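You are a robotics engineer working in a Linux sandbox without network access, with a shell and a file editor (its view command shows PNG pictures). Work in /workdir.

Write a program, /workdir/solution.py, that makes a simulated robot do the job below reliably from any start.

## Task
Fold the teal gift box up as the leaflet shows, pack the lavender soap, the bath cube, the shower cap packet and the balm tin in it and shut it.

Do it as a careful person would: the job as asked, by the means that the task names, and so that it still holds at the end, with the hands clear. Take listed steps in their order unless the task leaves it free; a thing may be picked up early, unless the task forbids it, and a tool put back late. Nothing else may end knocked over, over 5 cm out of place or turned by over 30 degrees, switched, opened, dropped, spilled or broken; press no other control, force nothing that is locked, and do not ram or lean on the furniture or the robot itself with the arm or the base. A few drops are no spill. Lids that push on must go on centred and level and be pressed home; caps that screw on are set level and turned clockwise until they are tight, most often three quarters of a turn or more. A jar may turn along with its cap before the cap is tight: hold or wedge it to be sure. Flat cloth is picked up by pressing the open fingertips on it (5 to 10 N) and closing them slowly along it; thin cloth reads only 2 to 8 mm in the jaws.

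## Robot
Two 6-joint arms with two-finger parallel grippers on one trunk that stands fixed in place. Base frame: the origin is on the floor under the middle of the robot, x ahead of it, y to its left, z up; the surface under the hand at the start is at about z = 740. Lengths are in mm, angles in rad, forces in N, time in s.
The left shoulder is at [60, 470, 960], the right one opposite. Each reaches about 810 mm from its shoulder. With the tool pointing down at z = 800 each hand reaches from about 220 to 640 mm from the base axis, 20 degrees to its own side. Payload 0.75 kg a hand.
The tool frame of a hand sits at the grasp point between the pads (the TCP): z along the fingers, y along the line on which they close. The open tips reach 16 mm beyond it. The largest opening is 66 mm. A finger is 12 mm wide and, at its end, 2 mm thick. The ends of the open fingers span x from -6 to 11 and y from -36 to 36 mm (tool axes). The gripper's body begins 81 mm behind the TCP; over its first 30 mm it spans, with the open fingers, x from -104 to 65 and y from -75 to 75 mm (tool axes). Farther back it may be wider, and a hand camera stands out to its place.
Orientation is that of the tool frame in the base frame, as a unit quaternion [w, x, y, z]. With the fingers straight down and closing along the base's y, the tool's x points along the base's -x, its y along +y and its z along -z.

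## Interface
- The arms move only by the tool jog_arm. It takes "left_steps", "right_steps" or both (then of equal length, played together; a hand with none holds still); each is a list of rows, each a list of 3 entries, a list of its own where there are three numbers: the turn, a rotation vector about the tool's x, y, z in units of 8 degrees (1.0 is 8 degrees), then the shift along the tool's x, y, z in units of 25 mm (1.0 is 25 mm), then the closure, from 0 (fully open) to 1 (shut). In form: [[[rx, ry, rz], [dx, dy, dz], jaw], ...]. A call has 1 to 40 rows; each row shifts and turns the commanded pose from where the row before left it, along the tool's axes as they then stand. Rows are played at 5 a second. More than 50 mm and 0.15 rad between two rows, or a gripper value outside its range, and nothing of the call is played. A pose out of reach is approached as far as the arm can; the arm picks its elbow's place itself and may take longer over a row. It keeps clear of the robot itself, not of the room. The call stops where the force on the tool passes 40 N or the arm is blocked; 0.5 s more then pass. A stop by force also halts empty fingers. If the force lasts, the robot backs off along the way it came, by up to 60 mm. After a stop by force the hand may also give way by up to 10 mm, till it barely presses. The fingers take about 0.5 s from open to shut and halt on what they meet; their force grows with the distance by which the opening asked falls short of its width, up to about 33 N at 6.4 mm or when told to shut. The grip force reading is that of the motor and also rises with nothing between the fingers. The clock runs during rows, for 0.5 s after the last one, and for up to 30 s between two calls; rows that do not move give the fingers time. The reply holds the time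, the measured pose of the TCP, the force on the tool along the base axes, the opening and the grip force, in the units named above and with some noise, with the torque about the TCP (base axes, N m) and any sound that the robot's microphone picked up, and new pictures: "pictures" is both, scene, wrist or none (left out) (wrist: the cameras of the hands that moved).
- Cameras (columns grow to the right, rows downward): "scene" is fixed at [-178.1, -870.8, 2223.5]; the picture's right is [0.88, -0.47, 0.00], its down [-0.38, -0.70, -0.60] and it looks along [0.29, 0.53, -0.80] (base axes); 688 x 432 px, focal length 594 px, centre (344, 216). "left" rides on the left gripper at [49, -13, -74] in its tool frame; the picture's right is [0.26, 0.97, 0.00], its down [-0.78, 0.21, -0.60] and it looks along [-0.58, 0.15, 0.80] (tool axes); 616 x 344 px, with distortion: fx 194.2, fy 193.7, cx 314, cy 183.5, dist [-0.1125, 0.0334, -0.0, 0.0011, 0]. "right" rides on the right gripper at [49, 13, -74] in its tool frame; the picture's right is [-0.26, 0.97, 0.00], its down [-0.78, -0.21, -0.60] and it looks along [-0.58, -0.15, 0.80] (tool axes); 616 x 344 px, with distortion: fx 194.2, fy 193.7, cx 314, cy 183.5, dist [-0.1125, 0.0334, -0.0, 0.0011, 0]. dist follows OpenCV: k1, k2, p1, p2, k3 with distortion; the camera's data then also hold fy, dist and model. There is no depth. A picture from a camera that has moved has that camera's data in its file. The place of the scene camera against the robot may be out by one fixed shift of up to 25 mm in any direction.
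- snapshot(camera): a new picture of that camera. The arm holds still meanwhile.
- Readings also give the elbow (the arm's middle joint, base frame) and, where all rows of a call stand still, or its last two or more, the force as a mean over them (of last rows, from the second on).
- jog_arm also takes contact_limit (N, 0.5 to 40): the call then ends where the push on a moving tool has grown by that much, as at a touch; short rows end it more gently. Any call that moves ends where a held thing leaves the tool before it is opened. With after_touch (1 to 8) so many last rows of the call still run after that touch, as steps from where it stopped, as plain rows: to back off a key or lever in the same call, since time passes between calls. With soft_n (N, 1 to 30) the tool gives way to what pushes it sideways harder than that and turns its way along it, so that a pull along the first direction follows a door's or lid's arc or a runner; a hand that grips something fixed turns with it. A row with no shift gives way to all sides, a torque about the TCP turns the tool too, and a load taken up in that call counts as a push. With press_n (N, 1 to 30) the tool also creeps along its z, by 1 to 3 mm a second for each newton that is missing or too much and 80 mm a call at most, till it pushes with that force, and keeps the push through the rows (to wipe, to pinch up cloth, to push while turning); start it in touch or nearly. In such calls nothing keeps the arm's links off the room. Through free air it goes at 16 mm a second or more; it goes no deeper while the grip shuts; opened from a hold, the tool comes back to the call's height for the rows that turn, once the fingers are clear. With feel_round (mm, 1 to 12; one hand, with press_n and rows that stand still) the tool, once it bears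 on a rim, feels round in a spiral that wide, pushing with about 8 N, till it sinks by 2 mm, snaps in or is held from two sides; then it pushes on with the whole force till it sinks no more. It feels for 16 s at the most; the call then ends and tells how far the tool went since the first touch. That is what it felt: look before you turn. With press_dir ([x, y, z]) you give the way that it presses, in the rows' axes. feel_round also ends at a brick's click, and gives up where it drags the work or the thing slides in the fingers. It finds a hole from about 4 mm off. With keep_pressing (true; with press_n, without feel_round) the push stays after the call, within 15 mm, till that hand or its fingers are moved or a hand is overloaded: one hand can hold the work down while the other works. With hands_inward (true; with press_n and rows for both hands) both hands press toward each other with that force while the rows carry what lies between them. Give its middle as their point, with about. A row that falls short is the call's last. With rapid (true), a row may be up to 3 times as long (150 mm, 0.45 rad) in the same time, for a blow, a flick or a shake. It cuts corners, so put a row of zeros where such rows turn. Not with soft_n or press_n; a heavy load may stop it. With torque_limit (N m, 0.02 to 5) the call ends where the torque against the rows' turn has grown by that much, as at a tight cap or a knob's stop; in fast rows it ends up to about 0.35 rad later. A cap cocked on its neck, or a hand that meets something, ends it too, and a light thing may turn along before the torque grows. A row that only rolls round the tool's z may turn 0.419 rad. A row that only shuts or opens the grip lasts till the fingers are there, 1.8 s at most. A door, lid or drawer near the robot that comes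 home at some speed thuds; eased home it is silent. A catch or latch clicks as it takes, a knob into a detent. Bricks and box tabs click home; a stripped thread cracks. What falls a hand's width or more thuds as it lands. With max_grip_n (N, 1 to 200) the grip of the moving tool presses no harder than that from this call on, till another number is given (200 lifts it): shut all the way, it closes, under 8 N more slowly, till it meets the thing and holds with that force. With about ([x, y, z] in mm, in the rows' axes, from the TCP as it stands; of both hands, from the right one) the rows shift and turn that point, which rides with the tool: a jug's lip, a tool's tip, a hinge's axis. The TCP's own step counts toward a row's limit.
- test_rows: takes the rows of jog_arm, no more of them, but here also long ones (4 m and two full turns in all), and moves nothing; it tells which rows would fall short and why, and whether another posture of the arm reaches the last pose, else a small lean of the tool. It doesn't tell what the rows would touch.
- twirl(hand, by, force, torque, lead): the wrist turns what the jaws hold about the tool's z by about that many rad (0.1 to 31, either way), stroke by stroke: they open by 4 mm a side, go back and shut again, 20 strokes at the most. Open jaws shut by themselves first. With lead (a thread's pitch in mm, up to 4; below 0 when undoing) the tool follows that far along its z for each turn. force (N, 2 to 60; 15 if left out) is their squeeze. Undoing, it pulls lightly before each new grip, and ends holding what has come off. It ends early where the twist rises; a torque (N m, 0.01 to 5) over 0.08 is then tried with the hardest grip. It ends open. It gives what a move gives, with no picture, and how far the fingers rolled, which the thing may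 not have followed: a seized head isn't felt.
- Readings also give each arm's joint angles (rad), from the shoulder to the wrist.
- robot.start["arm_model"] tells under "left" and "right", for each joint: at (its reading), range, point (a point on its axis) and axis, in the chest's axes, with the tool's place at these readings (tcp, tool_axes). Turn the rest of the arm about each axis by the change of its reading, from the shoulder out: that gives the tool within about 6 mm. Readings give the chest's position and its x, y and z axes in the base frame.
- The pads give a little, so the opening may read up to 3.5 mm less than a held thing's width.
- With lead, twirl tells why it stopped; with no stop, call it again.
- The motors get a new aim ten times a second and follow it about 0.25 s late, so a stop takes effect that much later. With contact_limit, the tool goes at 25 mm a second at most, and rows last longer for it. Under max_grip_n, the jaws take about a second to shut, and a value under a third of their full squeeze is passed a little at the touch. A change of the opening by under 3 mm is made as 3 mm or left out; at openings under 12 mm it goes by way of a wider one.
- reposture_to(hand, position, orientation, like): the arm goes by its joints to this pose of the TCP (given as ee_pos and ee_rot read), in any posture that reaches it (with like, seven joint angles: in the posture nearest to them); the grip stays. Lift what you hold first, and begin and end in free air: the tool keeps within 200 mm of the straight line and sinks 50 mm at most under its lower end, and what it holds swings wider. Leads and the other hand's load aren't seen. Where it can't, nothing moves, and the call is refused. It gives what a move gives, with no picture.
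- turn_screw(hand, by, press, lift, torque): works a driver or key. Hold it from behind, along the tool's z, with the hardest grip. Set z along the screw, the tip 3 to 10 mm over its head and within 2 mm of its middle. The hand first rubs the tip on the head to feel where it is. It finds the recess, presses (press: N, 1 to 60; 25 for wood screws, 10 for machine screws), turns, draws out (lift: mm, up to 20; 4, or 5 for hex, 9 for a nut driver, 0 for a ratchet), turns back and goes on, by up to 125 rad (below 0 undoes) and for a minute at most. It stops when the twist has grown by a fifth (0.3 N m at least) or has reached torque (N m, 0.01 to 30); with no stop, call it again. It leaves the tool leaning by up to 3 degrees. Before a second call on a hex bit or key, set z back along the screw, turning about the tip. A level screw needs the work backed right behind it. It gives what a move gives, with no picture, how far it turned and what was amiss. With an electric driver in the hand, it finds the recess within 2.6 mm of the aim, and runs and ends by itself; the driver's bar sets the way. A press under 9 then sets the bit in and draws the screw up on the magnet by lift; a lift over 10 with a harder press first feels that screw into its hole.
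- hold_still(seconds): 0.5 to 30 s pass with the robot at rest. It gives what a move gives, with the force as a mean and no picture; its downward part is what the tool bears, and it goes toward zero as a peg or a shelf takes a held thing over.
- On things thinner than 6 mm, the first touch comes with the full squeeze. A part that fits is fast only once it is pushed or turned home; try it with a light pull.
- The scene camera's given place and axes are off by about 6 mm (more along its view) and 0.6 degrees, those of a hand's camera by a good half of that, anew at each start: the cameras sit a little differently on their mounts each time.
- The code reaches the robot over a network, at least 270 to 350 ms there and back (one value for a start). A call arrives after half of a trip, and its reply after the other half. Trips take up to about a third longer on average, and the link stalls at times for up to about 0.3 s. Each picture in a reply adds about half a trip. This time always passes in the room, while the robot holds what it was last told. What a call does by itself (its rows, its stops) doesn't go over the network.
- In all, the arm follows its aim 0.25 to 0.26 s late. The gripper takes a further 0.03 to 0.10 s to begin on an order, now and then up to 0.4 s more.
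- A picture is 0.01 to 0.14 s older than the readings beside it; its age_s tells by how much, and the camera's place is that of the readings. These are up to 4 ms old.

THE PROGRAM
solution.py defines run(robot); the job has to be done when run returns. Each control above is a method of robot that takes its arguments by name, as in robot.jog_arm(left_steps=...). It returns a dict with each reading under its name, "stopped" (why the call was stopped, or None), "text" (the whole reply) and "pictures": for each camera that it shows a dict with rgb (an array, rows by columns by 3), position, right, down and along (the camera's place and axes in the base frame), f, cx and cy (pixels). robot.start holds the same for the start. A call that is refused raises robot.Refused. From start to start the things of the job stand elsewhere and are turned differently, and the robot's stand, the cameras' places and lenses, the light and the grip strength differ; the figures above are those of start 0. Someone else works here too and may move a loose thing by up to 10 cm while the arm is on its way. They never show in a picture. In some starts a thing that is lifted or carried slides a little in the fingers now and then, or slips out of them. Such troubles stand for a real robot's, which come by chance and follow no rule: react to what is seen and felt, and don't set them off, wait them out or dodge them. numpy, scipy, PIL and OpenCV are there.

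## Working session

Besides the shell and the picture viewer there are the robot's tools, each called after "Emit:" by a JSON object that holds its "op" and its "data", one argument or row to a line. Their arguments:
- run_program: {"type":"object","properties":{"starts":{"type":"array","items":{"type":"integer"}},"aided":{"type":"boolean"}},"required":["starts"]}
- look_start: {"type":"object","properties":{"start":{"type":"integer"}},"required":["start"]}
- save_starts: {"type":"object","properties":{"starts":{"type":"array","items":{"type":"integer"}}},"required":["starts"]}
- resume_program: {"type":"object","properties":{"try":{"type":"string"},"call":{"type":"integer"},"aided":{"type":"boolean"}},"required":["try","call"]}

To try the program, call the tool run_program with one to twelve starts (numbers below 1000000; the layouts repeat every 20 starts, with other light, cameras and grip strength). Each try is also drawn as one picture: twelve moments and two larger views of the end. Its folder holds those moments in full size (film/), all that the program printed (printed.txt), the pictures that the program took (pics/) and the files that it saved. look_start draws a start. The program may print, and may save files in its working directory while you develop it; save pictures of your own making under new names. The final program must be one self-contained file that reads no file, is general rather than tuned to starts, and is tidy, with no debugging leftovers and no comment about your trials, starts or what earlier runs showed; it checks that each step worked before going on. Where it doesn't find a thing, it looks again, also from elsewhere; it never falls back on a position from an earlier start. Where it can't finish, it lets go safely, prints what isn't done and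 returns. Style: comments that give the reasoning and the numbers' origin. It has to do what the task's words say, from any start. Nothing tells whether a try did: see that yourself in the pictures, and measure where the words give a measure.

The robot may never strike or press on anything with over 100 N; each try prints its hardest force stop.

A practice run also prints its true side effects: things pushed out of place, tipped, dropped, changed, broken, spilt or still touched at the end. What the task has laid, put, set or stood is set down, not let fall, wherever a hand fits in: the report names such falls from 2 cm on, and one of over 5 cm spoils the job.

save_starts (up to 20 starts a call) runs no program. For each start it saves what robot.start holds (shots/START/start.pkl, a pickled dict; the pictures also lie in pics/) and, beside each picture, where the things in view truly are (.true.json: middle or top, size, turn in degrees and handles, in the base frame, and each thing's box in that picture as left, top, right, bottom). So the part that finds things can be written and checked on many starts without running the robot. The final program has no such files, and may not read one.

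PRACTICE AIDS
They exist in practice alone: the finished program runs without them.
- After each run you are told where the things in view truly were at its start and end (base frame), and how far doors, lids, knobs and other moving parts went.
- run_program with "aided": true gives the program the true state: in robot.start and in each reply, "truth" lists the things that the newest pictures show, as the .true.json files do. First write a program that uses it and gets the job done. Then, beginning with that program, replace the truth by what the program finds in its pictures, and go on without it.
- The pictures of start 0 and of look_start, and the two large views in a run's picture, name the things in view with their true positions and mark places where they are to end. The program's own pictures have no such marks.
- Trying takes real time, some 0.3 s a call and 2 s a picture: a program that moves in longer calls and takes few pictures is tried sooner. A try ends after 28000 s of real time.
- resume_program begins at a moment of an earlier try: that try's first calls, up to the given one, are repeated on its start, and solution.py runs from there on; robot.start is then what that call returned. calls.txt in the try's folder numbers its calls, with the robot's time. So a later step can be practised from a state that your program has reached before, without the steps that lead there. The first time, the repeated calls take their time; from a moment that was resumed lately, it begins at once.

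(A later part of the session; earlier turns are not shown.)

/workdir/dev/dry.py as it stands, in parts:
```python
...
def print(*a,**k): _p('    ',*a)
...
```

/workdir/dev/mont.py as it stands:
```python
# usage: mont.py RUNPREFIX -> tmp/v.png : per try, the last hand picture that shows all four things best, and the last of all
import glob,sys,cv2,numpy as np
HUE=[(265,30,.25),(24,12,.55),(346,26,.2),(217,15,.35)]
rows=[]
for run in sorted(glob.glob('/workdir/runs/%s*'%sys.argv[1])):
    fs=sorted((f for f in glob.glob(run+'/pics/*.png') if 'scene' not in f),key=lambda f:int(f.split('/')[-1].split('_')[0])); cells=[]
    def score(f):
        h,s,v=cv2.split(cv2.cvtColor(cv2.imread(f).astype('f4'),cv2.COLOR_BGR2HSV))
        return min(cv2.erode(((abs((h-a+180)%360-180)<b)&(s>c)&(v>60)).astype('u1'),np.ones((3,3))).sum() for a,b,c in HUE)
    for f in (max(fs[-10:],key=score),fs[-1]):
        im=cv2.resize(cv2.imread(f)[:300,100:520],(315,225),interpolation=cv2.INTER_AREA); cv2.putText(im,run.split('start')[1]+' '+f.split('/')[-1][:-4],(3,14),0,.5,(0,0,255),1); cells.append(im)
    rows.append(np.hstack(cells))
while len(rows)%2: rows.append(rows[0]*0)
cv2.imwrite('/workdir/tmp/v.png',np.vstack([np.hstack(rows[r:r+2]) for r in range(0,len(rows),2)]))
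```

View /workdir/tmp/v.png

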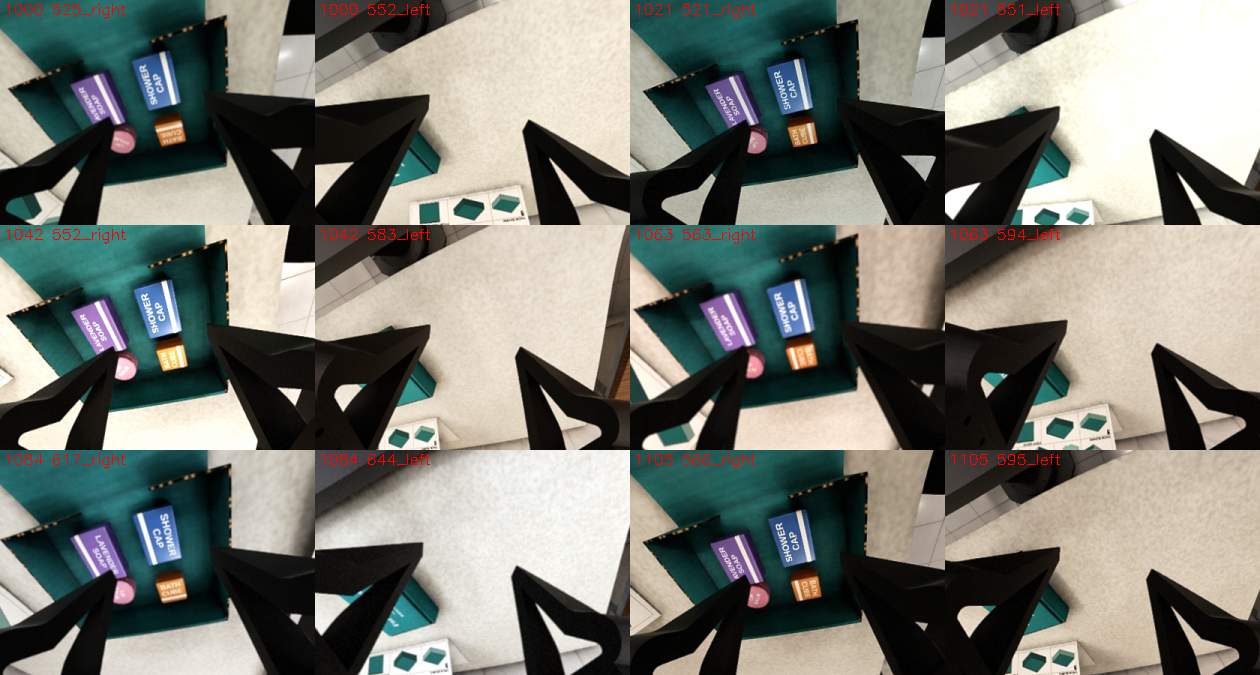

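Emit:
{"op": "run_program", "data": {
  "starts": [1126,1147,1168,1189,1210,1231,1252]
}}

```text
start 1126: the program ran to its end; ended at 1786 s after 535 calls; force stops 0; side effects: none; picture: runs/072_start1126/film.png
truly, at the start (base frame, mm): teal gift box middle [438.0, 40.0, 741.0], turned 154.0 degrees; lavender soap middle [570.0, 424.0, 751.0], turned 150.0 degrees; teal gift box inside top [438.0, 39.0, 742.0], turned 154.0 degrees; bath cube middle [426.0, -335.0, 752.0], turned 83.0 degrees; shower cap packet middle [689.0, -149.0, 749.0], turned 41.0 degrees; balm tin middle [380.0, 306.0, 750.0], turned -169.0 degrees; teal gift box lid middle [348.0, -147.0, 741.0], turned to 0.0 degrees (shut 90.0, open 0.0); teal gift box left lid wing middle [448.0, -199.0, 741.0], turned to 0.0 degrees (shut 90.0, open 0.0); teal gift box back wall middle [392.0, -55.0, 741.0], turned to -0.0 degrees (shut 90.0, open 0.0); teal gift box left back ear middle [502.0, -107.0, 741.0], turned to 0.0 degrees (shut 90.0, open 0.0); teal gift box lid flap middle [305.0, -235.0, 741.0], turned to 0.0 degrees (shut 90.0, open 0.0); teal gift box right lid wing middle [245.0, -101.0, 741.0], turned to 0.0 degrees (shut 90.0, open 0.0); teal gift box right back ear middle [283.0, -2.0, 741.0], turned to 0.0 degrees (shut 90.0, open 0.0); teal gift box left side middle [548.0, -13.0, 741.0], turned to 0.0 degrees (shut 90.0, open 0.0); teal gift box right side middle [328.0, 93.0, 741.0], turned to 0.0 degrees (shut 90.0, open 0.0); teal gift box right front ear middle [375.0, 189.0, 741.0], turned to -0.0 degrees (shut 90.0, open 0.0)
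truly, at the end (base frame, mm): teal gift box middle [382.0, 50.0, 741.0], turned -179.0 degrees; teal gift box wall top middle [380.0, 128.0, 793.0], turned to 84.7 degrees (shut 90.0, open 0.0); teal gift box front wall middle [380.0, 130.0, 767.0], turned to 89.5 degrees (shut 90.0, open 0.0); teal gift box lid flap middle [380.0, 121.0, 775.0], turned to 88.9 degrees (shut 90.0, open 0.0); teal gift box inner wall middle [380.0, 125.0, 768.0], turned to 94.5 degrees (shut 90.0, open 0.0); teal gift box left front ear middle [447.0, 128.0, 767.0], turned to 89.6 degrees (shut 90.0, open 0.0); teal gift box right side middle [285.0, 49.0, 767.0], turned to 89.2 degrees (shut 90.0, open 0.0); teal gift box lid middle [382.0, 44.0, 795.0], turned to 90.7 degrees (shut 90.0, open 0.0); teal gift box back wall middle [383.0, -31.0, 767.0], turned to 87.6 degrees (shut 90.0, open 0.0); teal gift box left lid wing middle [471.0, 50.0, 775.0], turned to 97.4 degrees (shut 90.0, open 0.0); teal gift box left side middle [478.0, 52.0, 767.0], turned to 89.2 degrees (shut 90.0, open 0.0); teal gift box left back ear middle [451.0, -26.0, 767.0], turned to 89.5 degrees (shut 90.0, open 0.0)
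truly, parts that move: teal gift box lid turns from 90 (shut) to 0 (open) degrees: 0 at the start, -2.7 to 90.7 on the way, 90.7 at the end; teal gift box left lid wing turns from 90 (shut) to 0 (open) degrees: 0 at the start, 0 to 172 on the way, 97.4 at the end; teal gift box back wall turns from 90 (shut) to 0 (open) degrees: -0 at the start, -3.7 to 90.5 on the way, 87.6 at the end; teal gift box left back ear turns from 90 (shut) to 0 (open) degrees: 0 at the start, -21.6 to 154.3 on the way, 89.5 at the end; teal gift box lid flap turns from 90 (shut) to 0 (open) degrees: 0 at the start, -0.1 to 134.7 on the way, 88.9 at the end; teal gift box right lid wing turns from 90 (shut) to 0 (open) degrees: 0 at the start, -0.2 to 172 on the way, 97.1 at the end; teal gift box right back ear turns from 90 (shut) to 0 (open) degrees: 0 at the start, -50.3 to 92.9 on the way, 89.6 at the end; teal gift box left side turns from 90 (shut) to 0 (open) degrees: 0 at the start, 0 to 147.1 on the way, 89.2 at the end
The box is folded, packed and shut.

start 1147: the program ran to its end; ended at 1856 s after 565 calls; force stops 0; side effects: none; picture: runs/072_start1147/film.png
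truly, at the start (base frame, mm): teal gift box middle [369.0, -27.0, 741.0], turned -26.0 degrees; lavender soap middle [599.0, 450.0, 751.0], turned -21.0 degrees; teal gift box inside top [369.0, -26.0, 742.0], turned -26.0 degrees; bath cube middle [643.0, -429.0, 752.0], turned 26.0 degrees; shower cap packet middle [400.0, -311.0, 749.0], turned 67.0 degrees; balm tin middle [314.0, 382.0, 750.0], turned -141.0 degrees; teal gift box left lid wing middle [360.0, 212.0, 741.0], turned to 0.0 degrees (shut 90.0, open 0.0); teal gift box lid middle [460.0, 160.0, 741.0], turned to 0.0 degrees (shut 90.0, open 0.0); teal gift box lid flap middle [503.0, 248.0, 741.0], turned to 0.0 degrees (shut 90.0, open 0.0); teal gift box right front ear middle [431.0, -176.0, 741.0], turned to -0.0 degrees (shut 90.0, open 0.0); teal gift box left back ear middle [305.0, 121.0, 741.0], turned to 0.0 degrees (shut 90.0, open 0.0); teal gift box wall top middle [310.0, -148.0, 741.0], turned to -0.0 degrees (shut 90.0, open 0.0); teal gift box inner wall middle [298.0, -173.0, 741.0], turned to -0.0 degrees (shut 90.0, open 0.0); teal gift box back wall middle [415.0, 68.0, 741.0], turned to -0.0 degrees (shut 90.0, open 0.0); teal gift box front wall middle [322.0, -122.0, 741.0], turned to -0.0 degrees (shut 90.0, open 0.0); teal gift box right side middle [478.0, -81.0, 741.0], turned to 0.0 degrees (shut 90.0, open 0.0)
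truly, at the end (base frame, mm): teal gift box middle [397.0, -70.0, 741.0], turned -5.0 degrees; lavender soap middle [361.0, -46.0, 753.0], turned -95.0 degrees; teal gift box inside top [398.0, -69.0, 742.0], turned -5.0 degrees; bath cube middle [431.0, -103.0, 754.0], turned 87.0 degrees; shower cap packet middle [435.0, -43.0, 751.0], turned -94.0 degrees; balm tin middle [358.0, -98.0, 752.0], turned -150.0 degrees; teal gift box wall top middle [391.0, -148.0, 793.0], turned to 84.4 degrees (shut 90.0, open 0.0); teal gift box lid flap middle [392.0, -141.0, 777.0], turned to 89.4 degrees (shut 90.0, open 0.0); teal gift box front wall middle [391.0, -150.0, 767.0], turned to 89.5 degrees (shut 90.0, open 0.0); teal gift box inner wall middle [391.0, -145.0, 768.0], turned to 94.8 degrees (shut 90.0, open 0.0); teal gift box lid middle [398.0, -65.0, 796.0], turned to 90.2 degrees (shut 90.0, open 0.0); teal gift box left side middle [301.0, -62.0, 767.0], turned to 89.2 degrees (shut 90.0, open 0.0); teal gift box right side middle [494.0, -78.0, 767.0], turned to 89.2 degrees (shut 90.0, open 0.0); teal gift box back wall middle [404.0, 10.0, 767.0], turned to 87.7 degrees (shut 90.0, open 0.0); teal gift box right back ear middle [472.0, 1.0, 767.0], turned to 89.9 degrees (shut 90.0, open 0.0)
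truly, parts that move: teal gift box left lid wing turns from 90 (shut) to 0 (open) degrees: 0 at the start, 0 to 172 on the way, 97.5 at the end; teal gift box lid turns from 90 (shut) to 0 (open) degrees: 0 at the start, -3.4 to 90.2 on the way, 90.2 at the end; teal gift box lid flap turns from 90 (shut) to 0 (open) degrees: 0 at the start, -1.5 to 135 on the way, 89.4 at the end; teal gift box right front ear turns from 90 (shut) to 0 (open) degrees: -0 at the start, -22.6 to 146.6 on the way, 89.6 at the end; teal gift box left back ear turns from 90 (shut) to 0 (open) degrees: 0 at the start, -32 to 154.8 on the way, 90.9 at the end; teal gift box wall top turns from 90 (shut) to 0 (open) degrees: -0 at the start, -0 to 88.1 on the way, 84.4 at the end; teal gift box inner wall turns from 90 (shut) to 0 (open) degrees: -0 at the start, -0.1 to 131.5 on the way, 94.8 at the end; teal gift box back wall turns from 90 (shut) to 0 (open) degrees: -0 at the start, -2.1 to 90.5 on the way, 87.7 at the end
The box is folded, packed and shut.

start 1168: the program ran to its end; ended at 1939 s after 600 calls; force stops 3, the hardest at 46 N; side effects: none; picture: runs/072_start1168/film.png
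truly, at the start (base frame, mm): teal gift box middle [432.0, 86.0, 741.0], turned -169.0 degrees; lavender soap middle [612.0, 397.0, 751.0], turned -166.0 degrees; teal gift box inside top [432.0, 85.0, 742.0], turned -169.0 degrees; bath cube middle [534.0, -394.0, 752.0], turned -143.0 degrees; shower cap packet middle [660.0, -223.0, 749.0], turned 76.0 degrees; balm tin middle [584.0, 486.0, 750.0], turned 17.0 degrees; teal gift box wall top middle [407.0, 218.0, 741.0], turned to -0.0 degrees (shut 90.0, open 0.0); teal gift box inner wall middle [401.0, 246.0, 741.0], turned to -0.0 degrees (shut 90.0, open 0.0); teal gift box front wall middle [412.0, 190.0, 741.0], turned to -0.0 degrees (shut 90.0, open 0.0); teal gift box right front ear middle [292.0, 168.0, 741.0], turned to -0.0 degrees (shut 90.0, open 0.0); teal gift box right lid wing middle [361.0, -142.0, 741.0], turned to 0.0 degrees (shut 90.0, open 0.0); teal gift box right side middle [312.0, 63.0, 741.0], turned to 0.0 degrees (shut 90.0, open 0.0); teal gift box right back ear middle [332.0, -40.0, 741.0], turned to 0.0 degrees (shut 90.0, open 0.0); teal gift box left front ear middle [531.0, 214.0, 741.0], turned to -0.0 degrees (shut 90.0, open 0.0); teal gift box lid middle [471.0, -117.0, 741.0], turned to 0.0 degrees (shut 90.0, open 0.0); teal gift box back wall middle [452.0, -17.0, 741.0], turned to -0.0 degrees (shut 90.0, open 0.0)
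truly, at the end (base frame, mm): teal gift box wall top middle [377.0, 154.0, 793.0], turned to 83.3 degrees (shut 90.0, open 0.0); teal gift box front wall middle [377.0, 156.0, 767.0], turned to 89.5 degrees (shut 90.0, open 0.0); teal gift box lid flap middle [378.0, 148.0, 775.0], turned to 89.0 degrees (shut 90.0, open 0.0); teal gift box lid middle [382.0, 71.0, 795.0], turned to 90.6 degrees (shut 90.0, open 0.0); teal gift box right side middle [286.0, 71.0, 767.0], turned to 90.1 degrees (shut 90.0, open 0.0); teal gift box left side middle [478.0, 82.0, 767.0], turned to 89.8 degrees (shut 90.0, open 0.0); teal gift box back wall middle [387.0, -4.0, 767.0], turned to 87.7 degrees (shut 90.0, open 0.0)
truly, parts that move: teal gift box wall top turns from 90 (shut) to 0 (open) degrees: -0 at the start, -0 to 87.8 on the way, 83.3 at the end; teal gift box inner wall turns from 90 (shut) to 0 (open) degrees: -0 at the start, -0.1 to 136.8 on the way, 95.9 at the end; teal gift box front wall turns from 90 (shut) to 0 (open) degrees: -0 at the start, -0.2 to 90.6 on the way, 89.5 at the end; teal gift box right front ear turns from 90 (shut) to 0 (open) degrees: -0 at the start, -38.8 to 147.3 on the way, 89.6 at the end; teal gift box right lid wing turns from 90 (shut) to 0 (open) degrees: 0 at the start, 0 to 172 on the way, 97.8 at the end; teal gift box right side turns from 90 (shut) to 0 (open) degrees: 0 at the start, 0 to 152.3 on the way, 90.1 at the end; teal gift box right back ear turns from 90 (shut) to 0 (open) degrees: 0 at the start, -38.7 to 156.1 on the way, 91.5 at the end; teal gift box left front ear turns from 90 (shut) to 0 (open) degrees: -0 at the start, -22.2 to 145.6 on the way, 89.6 at the end
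Trying again: a move was cut short: stopped in row 11 (right hand): the force on the tool passed its limit at 40 N (the readings are from after the stop); the commanded pose is now the measured one
Trying again: a move was cut short: stopped in row 3 (left hand): the force on the tool passed its limit at 46 N (the readings are from after the stop); the commanded pose is now the measured one
Trying again: a move was cut short: stopped in row 11 (right hand): the force on the tool passed its limit at 40 N (the readings are from after the stop); the commanded pose is now the measured one
The box is folded, packed and shut.

start 1189: the program ran to its end; ended at 1957 s after 583 calls; force stops 0; side effects: none; picture: runs/072_start1189/film.png
truly, at the start (base frame, mm): teal gift box middle [443.0, -15.0, 741.0], turned 168.0 degrees; lavender soap middle [413.0, 381.0, 751.0], turned -66.0 degrees; teal gift box inside top [442.0, -17.0, 742.0], turned 168.0 degrees; bath cube middle [396.0, -425.0, 752.0], turned 48.0 degrees; shower cap packet middle [590.0, -416.0, 749.0], turned -23.0 degrees; balm tin middle [573.0, 213.0, 750.0], turned -42.0 degrees; teal gift box right front ear middle [345.0, 114.0, 741.0], turned to -0.0 degrees (shut 90.0, open 0.0); teal gift box right side middle [323.0, 10.0, 741.0], turned to 0.0 degrees (shut 90.0, open 0.0); teal gift box wall top middle [470.0, 116.0, 741.0], turned to -0.0 degrees (shut 90.0, open 0.0); teal gift box front wall middle [464.0, 88.0, 741.0], turned to -0.0 degrees (shut 90.0, open 0.0); teal gift box inner wall middle [476.0, 143.0, 741.0], turned to -0.0 degrees (shut 90.0, open 0.0); teal gift box lid middle [400.0, -219.0, 741.0], turned to 0.0 degrees (shut 90.0, open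 0.0); teal gift box right lid wing middle [289.0, -199.0, 741.0], turned to 0.0 degrees (shut 90.0, open 0.0); teal gift box back wall middle [421.0, -119.0, 741.0], turned to -0.0 degrees (shut 90.0, open 0.0); teal gift box lid flap middle [380.0, -315.0, 741.0], turned to 0.0 degrees (shut 90.0, open 0.0); teal gift box right back ear middle [302.0, -93.0, 741.0], turned to 0.0 degrees (shut 90.0, open 0.0)
truly, at the end (base frame, mm): teal gift box wall top middle [400.0, 138.0, 793.0], turned to 83.7 degrees (shut 90.0, open 0.0); teal gift box front wall middle [400.0, 140.0, 767.0], turned to 89.5 degrees (shut 90.0, open 0.0); teal gift box lid flap middle [400.0, 132.0, 776.0], turned to 89.2 degrees (shut 90.0, open 0.0); teal gift box right lid wing middle [314.0, 55.0, 775.0], turned to 97.4 degrees (shut 90.0, open 0.0); teal gift box right side middle [308.0, 55.0, 767.0], turned to 89.2 degrees (shut 90.0, open 0.0); teal gift box lid middle [404.0, 55.0, 795.0], turned to 90.5 degrees (shut 90.0, open 0.0); teal gift box back wall middle [408.0, -20.0, 767.0], turned to 87.7 degrees (shut 90.0, open 0.0); teal gift box left side middle [500.0, 65.0, 767.0], turned to 89.2 degrees (shut 90.0, open 0.0)
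truly, parts that move: teal gift box right front ear turns from 90 (shut) to 0 (open) degrees: -0 at the start, -27.7 to 147.3 on the way, 89.6 at the end; teal gift box right side turns from 90 (shut) to 0 (open) degrees: 0 at the start, 0 to 149.2 on the way, 89.2 at the end; teal gift box wall top turns from 90 (shut) to 0 (open) degrees: -0 at the start, -0 to 87.8 on the way, 83.7 at the end; teal gift box front wall turns from 90 (shut) to 0 (open) degrees: -0 at the start, -0.2 to 90.5 on the way, 89.5 at the end; teal gift box inner wall turns from 90 (shut) to 0 (open) degrees: -0 at the start, -0.1 to 126 on the way, 95.5 at the end; teal gift box lid turns from 90 (shut) to 0 (open) degrees: 0 at the start, -5 to 90.5 on the way, 90.5 at the end; teal gift box right lid wing turns from 90 (shut) to 0 (open) degrees: 0 at the start, 0 to 172 on the way, 97.4 at the end; teal gift box back wall turns from 90 (shut) to 0 (open) degrees: -0 at the start, -2.2 to 90.5 on the way, 87.7 at the end
The box is folded, packed and shut.

start 1210: the program ran to its end; ended at 1914 s after 577 calls; force stops 0; side effects: none; picture: runs/072_start1210/film.png
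truly, at the start (base frame, mm): teal gift box middle [396.0, 4.0, 741.0], turned 151.0 degrees; lavender soap middle [509.0, 259.0, 751.0], turned -6.0 degrees; teal gift box inside top [396.0, 3.0, 742.0], turned 151.0 degrees; bath cube middle [337.0, -371.0, 752.0], turned -155.0 degrees; shower cap packet middle [407.0, -378.0, 749.0], turned -5.0 degrees; balm tin middle [316.0, 335.0, 750.0], turned 165.0 degrees; teal gift box right front ear middle [341.0, 156.0, 741.0], turned to -0.0 degrees (shut 90.0, open 0.0); teal gift box right side middle [289.0, 63.0, 741.0], turned to 0.0 degrees (shut 90.0, open 0.0); teal gift box front wall middle [447.0, 97.0, 741.0], turned to -0.0 degrees (shut 90.0, open 0.0); teal gift box wall top middle [461.0, 122.0, 741.0], turned to -0.0 degrees (shut 90.0, open 0.0); teal gift box inner wall middle [475.0, 146.0, 741.0], turned to -0.0 degrees (shut 90.0, open 0.0); teal gift box left lid wing middle [393.0, -235.0, 741.0], turned to 0.0 degrees (shut 90.0, open 0.0); teal gift box right back ear middle [239.0, -29.0, 741.0], turned to 0.0 degrees (shut 90.0, open 0.0); teal gift box lid middle [296.0, -177.0, 741.0], turned to 0.0 degrees (shut 90.0, open 0.0); teal gift box left back ear middle [452.0, -146.0, 741.0], turned to 0.0 degrees (shut 90.0, open 0.0); teal gift box back wall middle [345.0, -88.0, 741.0], turned to -0.0 degrees (shut 90.0, open 0.0)
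truly, at the end (base frame, mm): teal gift box wall top middle [398.0, 142.0, 793.0], turned to 83.6 degrees (shut 90.0, open 0.0); teal gift box front wall middle [398.0, 145.0, 767.0], turned to 89.5 degrees (shut 90.0, open 0.0); teal gift box lid flap middle [398.0, 136.0, 772.0], turned to 87.9 degrees (shut 90.0, open 0.0); teal gift box lid middle [403.0, 60.0, 793.0], turned to 91.9 degrees (shut 90.0, open 0.0); teal gift box left side middle [498.0, 70.0, 767.0], turned to 89.3 degrees (shut 90.0, open 0.0); teal gift box back wall middle [407.0, -15.0, 767.0], turned to 87.9 degrees (shut 90.0, open 0.0)
truly, parts that move: teal gift box right front ear turns from 90 (shut) to 0 (open) degrees: -0 at the start, -27.7 to 147.7 on the way, 89.6 at the end; teal gift box right side turns from 90 (shut) to 0 (open) degrees: 0 at the start, 0 to 149.1 on the way, 89.3 at the end; teal gift box front wall turns from 90 (shut) to 0 (open) degrees: -0 at the start, -0.2 to 90.5 on the way, 89.5 at the end; teal gift box wall top turns from 90 (shut) to 0 (open) degrees: -0 at the start, -0 to 87.6 on the way, 83.6 at the end; teal gift box inner wall turns from 90 (shut) to 0 (open) degrees: -0 at the start, -0.1 to 129 on the way, 95.5 at the end; teal gift box left lid wing turns from 90 (shut) to 0 (open) degrees: 0 at the start, 0 to 172 on the way, 97.2 at the end; teal gift box right back ear turns from 90 (shut) to 0 (open) degrees: 0 at the start, -27.7 to 156.5 on the way, 91.7 at the end; teal gift box lid turns from 90 (shut) to 0 (open) degrees: 0 at the start, -0.4 to 91.9 on the way, 91.9 at the end
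The box is folded, packed and shut.

start 1231: the program ran to its end; ended at 1752 s after 523 calls; force stops 0; side effects: none; picture: runs/072_start1231/film.png
truly, at the start (base frame, mm): teal gift box middle [445.0, 64.0, 741.0], turned -178.0 degrees; lavender soap middle [521.0, 374.0, 751.0], turned 173.0 degrees; teal gift box inside top [445.0, 63.0, 742.0], turned -178.0 degrees; bath cube middle [625.0, -328.0, 752.0], turned 15.0 degrees; shower cap packet middle [288.0, -282.0, 749.0], turned -9.0 degrees; balm tin middle [421.0, 403.0, 750.0], turned 82.0 degrees; teal gift box right front ear middle [320.0, 167.0, 741.0], turned to -0.0 degrees (shut 90.0, open 0.0); teal gift box wall top middle [441.0, 198.0, 741.0], turned to -0.0 degrees (shut 90.0, open 0.0); teal gift box inner wall middle [440.0, 226.0, 741.0], turned to -0.0 degrees (shut 90.0, open 0.0); teal gift box front wall middle [442.0, 170.0, 741.0], turned to -0.0 degrees (shut 90.0, open 0.0); teal gift box right lid wing middle [338.0, -150.0, 741.0], turned to 0.0 degrees (shut 90.0, open 0.0); teal gift box right back ear middle [326.0, -44.0, 741.0], turned to 0.0 degrees (shut 90.0, open 0.0); teal gift box right side middle [323.0, 61.0, 741.0], turned to 0.0 degrees (shut 90.0, open 0.0); teal gift box lid middle [451.0, -143.0, 741.0], turned to 0.0 degrees (shut 90.0, open 0.0); teal gift box back wall middle [448.0, -42.0, 741.0], turned to -0.0 degrees (shut 90.0, open 0.0); teal gift box left front ear middle [564.0, 174.0, 741.0], turned to -0.0 degrees (shut 90.0, open 0.0)
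truly, at the end (base frame, mm): teal gift box wall top middle [389.0, 129.0, 793.0], turned to 83.8 degrees (shut 90.0, open 0.0); teal gift box front wall middle [388.0, 131.0, 767.0], turned to 89.5 degrees (shut 90.0, open 0.0); teal gift box lid flap middle [389.0, 122.0, 775.0], turned to 88.9 degrees (shut 90.0, open 0.0); teal gift box lid middle [393.0, 46.0, 795.0], turned to 90.7 degrees (shut 90.0, open 0.0); teal gift box back wall middle [397.0, -29.0, 767.0], turned to 87.7 degrees (shut 90.0, open 0.0); teal gift box left side middle [489.0, 56.0, 767.0], turned to 89.2 degrees (shut 90.0, open 0.0)
truly, parts that move: teal gift box right front ear turns from 90 (shut) to 0 (open) degrees: -0 at the start, -37.2 to 147.6 on the way, 89.6 at the end; teal gift box wall top turns from 90 (shut) to 0 (open) degrees: -0 at the start, -0.2 to 88.1 on the way, 83.8 at the end; teal gift box inner wall turns from 90 (shut) to 0 (open) degrees: -0 at the start, -0.1 to 136.6 on the way, 95.4 at the end; teal gift box front wall turns from 90 (shut) to 0 (open) degrees: -0 at the start, -0.2 to 90.5 on the way, 89.5 at the end; teal gift box right lid wing turns from 90 (shut) to 0 (open) degrees: 0 at the start, 0 to 172 on the way, 97.3 at the end; teal gift box right back ear turns from 90 (shut) to 0 (open) degrees: 0 at the start, -37.1 to 154.1 on the way, 90.9 at the end; teal gift box right side turns from 90 (shut) to 0 (open) degrees: 0 at the start, 0 to 151.9 on the way, 89.3 at the end; teal gift box lid turns from 90 (shut) to 0 (open) degrees: 0 at the start, -7.3 to 90.7 on the way, 90.7 at the end
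The box is folded, packed and shut.

start 1252: the program ran to its end; ended at 1934 s after 574 calls; force stops 0; side effects: none; picture: runs/072_start1252/film.png
truly, at the start (base frame, mm): teal gift box middle [460.0, -18.0, 741.0], turned -173.0 degrees; lavender soap middle [474.0, 337.0, 751.0], turned -93.0 degrees; teal gift box inside top [460.0, -19.0, 742.0], turned -173.0 degrees; bath cube middle [647.0, -354.0, 752.0], turned -13.0 degrees; shower cap packet middle [572.0, -274.0, 751.0], turned -90.0 degrees; balm tin middle [388.0, 340.0, 750.0], turned 11.0 degrees; teal gift box right front ear middle [327.0, 74.0, 741.0], turned to -0.0 degrees (shut 90.0, open 0.0); teal gift box wall top middle [445.0, 116.0, 741.0], turned to -0.0 degrees (shut 90.0, open 0.0); teal gift box inner wall middle [441.0, 143.0, 741.0], turned to -0.0 degrees (shut 90.0, open 0.0); teal gift box front wall middle [448.0, 88.0, 741.0], turned to -0.0 degrees (shut 90.0, open 0.0); teal gift box right side middle [339.0, -32.0, 741.0], turned to -0.0 degrees (shut 90.0, open 0.0); teal gift box left front ear middle [569.0, 103.0, 741.0], turned to -0.0 degrees (shut 90.0, open 0.0); teal gift box right back ear middle [352.0, -136.0, 741.0], turned to 0.0 degrees (shut 90.0, open 0.0); teal gift box left side middle [582.0, -3.0, 741.0], turned to 0.0 degrees (shut 90.0, open 0.0); teal gift box back wall middle [473.0, -122.0, 741.0], turned to -0.0 degrees (shut 90.0, open 0.0); teal gift box right lid wing middle [373.0, -241.0, 741.0], turned to 0.0 degrees (shut 90.0, open 0.0)
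truly, at the end (base frame, mm): teal gift box wall top middle [387.0, 146.0, 793.0], turned to 83.6 degrees (shut 90.0, open 0.0); teal gift box front wall middle [387.0, 148.0, 767.0], turned to 89.5 degrees (shut 90.0, open 0.0); teal gift box lid flap middle [388.0, 140.0, 774.0], turned to 88.7 degrees (shut 90.0, open 0.0); teal gift box right lid wing middle [303.0, 61.0, 774.0], turned to 98.3 degrees (shut 90.0, open 0.0); teal gift box right side middle [296.0, 62.0, 767.0], turned to 89.7 degrees (shut 90.0, open 0.0); teal gift box lid middle [393.0, 63.0, 794.0], turned to 91.1 degrees (shut 90.0, open 0.0); teal gift box left side middle [488.0, 75.0, 767.0], turned to 89.3 degrees (shut 90.0, open 0.0); teal gift box back wall middle [398.0, -12.0, 767.0], turned to 87.8 degrees (shut 90.0, open 0.0)
truly, parts that move: teal gift box right front ear turns from 90 (shut) to 0 (open) degrees: -0 at the start, -27.7 to 147.4 on the way, 89.6 at the end; teal gift box wall top turns from 90 (shut) to 0 (open) degrees: -0 at the start, -0.2 to 87.7 on the way, 83.6 at the end; teal gift box inner wall turns from 90 (shut) to 0 (open) degrees: -0 at the start, -0.1 to 138.8 on the way, 95.5 at the end; teal gift box front wall turns from 90 (shut) to 0 (open) degrees: -0 at the start, -0.2 to 90.6 on the way, 89.5 at the end; teal gift box right side turns from 90 (shut) to 0 (open) degrees: -0 at the start, -0 to 149.9 on the way, 89.7 at the end; teal gift box left front ear turns from 90 (shut) to 0 (open) degrees: -0 at the start, -17.6 to 154.9 on the way, 89.6 at the end; teal gift box right back ear turns from 90 (shut) to 0 (open) degrees: 0 at the start, -27.7 to 156.1 on the way, 92.1 at the end; teal gift box left side turns from 90 (shut) to 0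 (open) degrees: 0 at the start, 0 to 145.7 on the way, 89.3 at the end
The box is folded, packed and shut.
```

```bash
cd /workdir; python3 dev/mont.py 072
```

```text
(no output)
```

View /workdir/tmp/v.png

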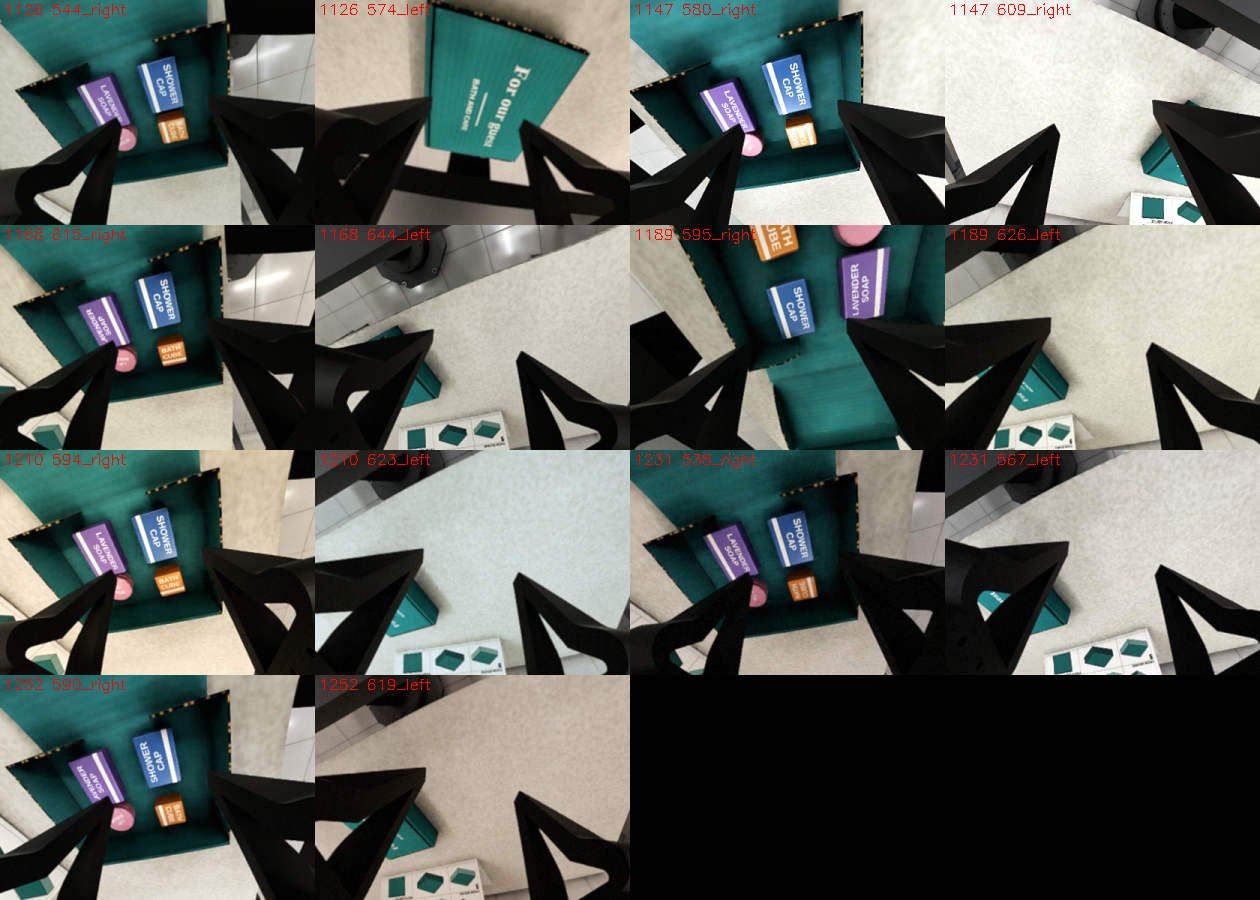

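```bash
cd /workdir; for r in 071_start1105 072_start1126; do grep -n "hold_still" runs/$r/calls.txt | awk '{printf "%s@%s ", $1,$2}'; echo; ls runs/$r/pics/*scene.png | xargs -n1 basename | sort -n | tr '\n' ' '; echo; done
```

```text
152:152@406.4 187:187@527.4 213:213@621.7 223:223@666.8 252:252@782.6 262:262@827.4 317:317@985.5 326:326@1023.6 381:381@1213.5 398:398@1291.6 408:408@1323.2 417:417@1368.8 424:424@1389.0 439:439@1455.2 540:540@1773.5 546:546@1801.1 
000_scene.png 007_scene.png 054_scene.png 055_scene.png 070_scene.png 095_scene.png 115_scene.png 126_scene.png 141_scene.png 154_scene.png 164_scene.png 176_scene.png 188_scene.png 204_scene.png 214_scene.png 225_scene.png 241_scene.png 253_scene.png 264_scene.png 282_scene.png 295_scene.png 306_scene.png 320_scene.png 334_scene.png 343_scene.png 354_scene.png 362_scene.png 371_scene.png 394_scene.png 415_scene.png 429_scene.png 447_scene.png 457_scene.png 466_scene.png 473_scene.png 488_scene.png 505_scene.png 527_scene.png 542_scene.png 565_scene.png 577_scene.png 594_scene.png 
133:133@361.3 170:170@482.5 193:193@566.4 203:203@610.1 231:231@724.1 241:241@771.4 299:299@957.9 308:308@996.0 374:374@1206.2 387:387@1263.0 397:397@1298.4 406:406@1342.8 413:413@1362.6 428:428@1428.0 521:521@1731.8 527:527@1759.8 
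000_scene.png 007_scene.png 052_scene.png 053_scene.png 068_scene.png 090_scene.png 114_scene.png 127_scene.png 139_scene.png 153_scene.png 165_scene.png 182_scene.png 195_scene.png 206_scene.png 218_scene.png 231_scene.png 242_scene.png 259_scene.png 272_scene.png 283_scene.png 300_scene.png 312_scene.png 323_scene.png 334_scene.png 342_scene.png 351_scene.png 376_scene.png 396_scene.png 409_scene.png 418_scene.png 431_scene.png 441_scene.png 450_scene.png 457_scene.png 472_scene.png 487_scene.png 510_scene.png 526_scene.png 543_scene.png 553_scene.png 570_scene.png 
```

```bash
cd /workdir; python3 - <<'E'
import cv2,numpy as np,glob
def nxt(run,n):
    fs=sorted(glob.glob('runs/%s/pics/*.png'%run),key=lambda f:int(f.split('/')[-1].split('_')[0]))
    fs=[f for f in fs if int(f.split('/')[-1].split('_')[0])>=n]; out=[fs[0]]
    for f in fs[1:]:
        if 'scene' in f: break
        out.append(f)
    return out
cells=[]
for run,ns in (('071_start1105',(225,241,253)),('072_start1126',(259,272))):
    for n in ns:
        f=nxt(run,n); print(f)
        for x in (f[0],f[-1]):
            im=cv2.resize(((cv2.imread(x)/255.)**.75*255).astype('u1'),(420,250),interpolation=cv2.INTER_AREA) if 'scene' not in x else cv2.resize(((cv2.imread(x)[110:360,140:560]/255.)**.75*255).astype('u1'),(420,250))
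            cv2.putText(im,run[-4:]+' '+x.split('/')[-1],(3,14),0,.5,(0,0,255),1); cells.append(im)
while len(cells)%4: cells.append(cells[0]*0)
cv2.imwrite('tmp/v.png',np.vstack([np.hstack(cells[r:r+4]) for r in range(0,len(cells),4)]))
E
```

```text
['runs/071_start1105/pics/225_scene.png', 'runs/071_start1105/pics/226_left.png', 'runs/071_start1105/pics/228_left.png', 'runs/071_start1105/pics/230_left.png']
['runs/071_start1105/pics/241_scene.png', 'runs/071_start1105/pics/242_left.png']
['runs/071_start1105/pics/253_scene.png', 'runs/071_start1105/pics/254_left.png', 'runs/071_start1105/pics/256_left.png']
['runs/072_start1126/pics/259_scene.png', 'runs/072_start1126/pics/260_left.png']
['runs/072_start1126/pics/272_scene.png', 'runs/072_start1126/pics/273_right.png', 'runs/072_start1126/pics/275_right.png']
```

View /workdir/tmp/v.png

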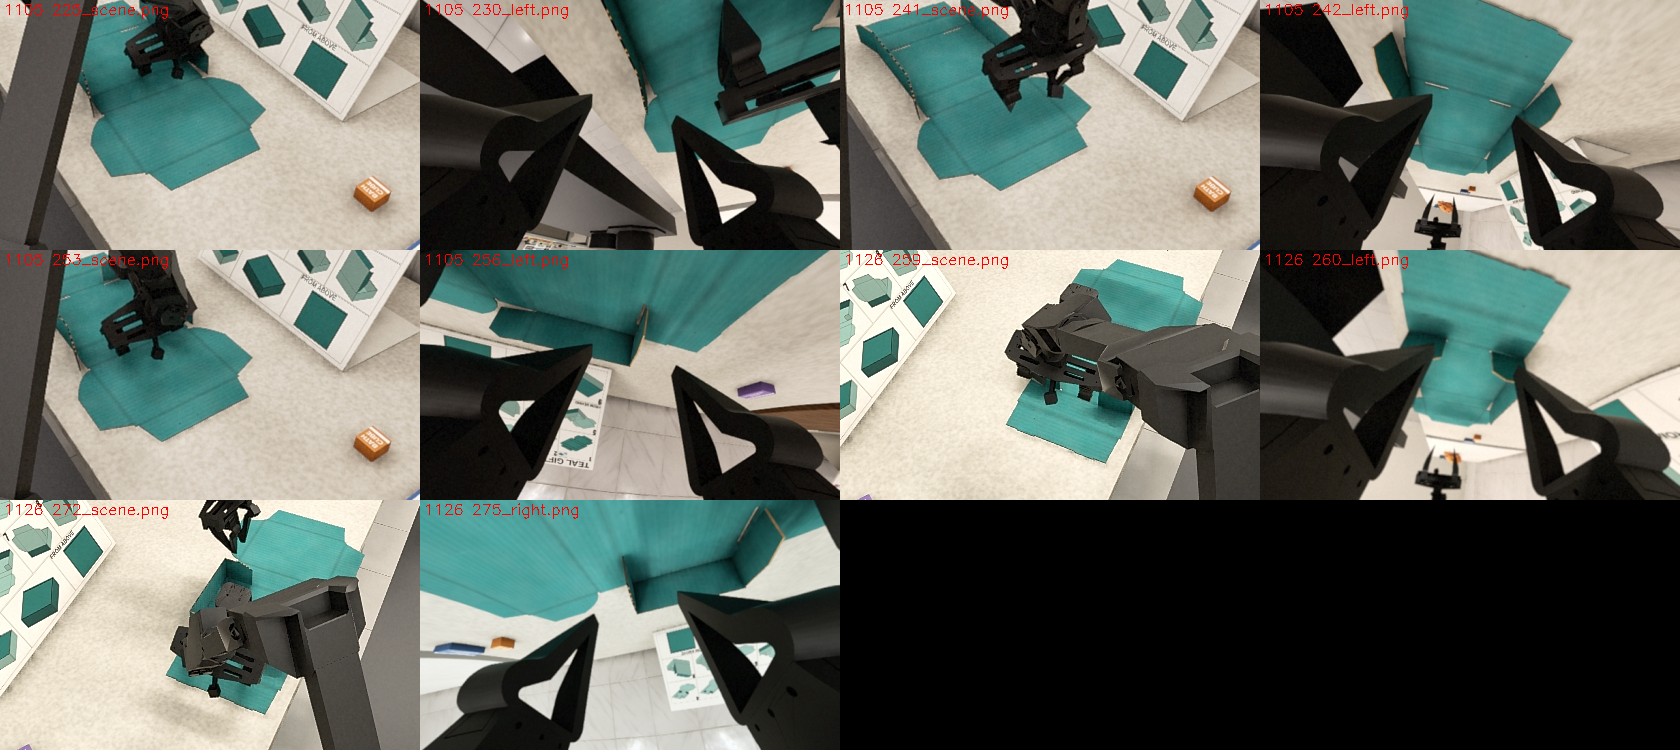

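```bash
cd /workdir && cmp solution.py tmp/final_v1.py && wc solution.py && ls && cat dev/mont.py
```

```text
  2031  13110 101624 solution.py
dev
pics
runs
shots
solution.py
src
start0
tmp
# usage: mont.py RUNPREFIX -> tmp/v.png : per try, the last hand picture that shows all four things best, and the last of all
import glob,sys,cv2,numpy as np
HUE=[(265,30,.25),(24,12,.55),(346,26,.2),(217,15,.35)]
rows=[]
for run in sorted(glob.glob('/workdir/runs/%s*'%sys.argv[1])):
    fs=sorted((f for f in glob.glob(run+'/pics/*.png') if 'scene' not in f),key=lambda f:int(f.split('/')[-1].split('_')[0])); cells=[]
    def score(f):
        h,s,v=cv2.split(cv2.cvtColor(cv2.imread(f).astype('f4'),cv2.COLOR_BGR2HSV))
        return min(cv2.erode(((abs((h-a+180)%360-180)<b)&(s>c)&(v>60)).astype('u1'),np.ones((3,3))).sum() for a,b,c in HUE)
    for f in (max(fs[-10:],key=score),fs[-1]):
        im=cv2.resize(cv2.imread(f)[:300,100:520],(315,225),interpolation=cv2.INTER_AREA); cv2.putText(im,run.split('start')[1]+' '+f.split('/')[-1][:-4],(3,14),0,.5,(0,0,255),1); cells.append(im)
    rows.append(np.hstack(cells))
while len(rows)%2: rows.append(rows[0]*0)
cv2.imwrite('/workdir/tmp/v.png',np.vstack([np.hstack(rows[r:r+2]) for r in range(0,len(rows),2)]))
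```

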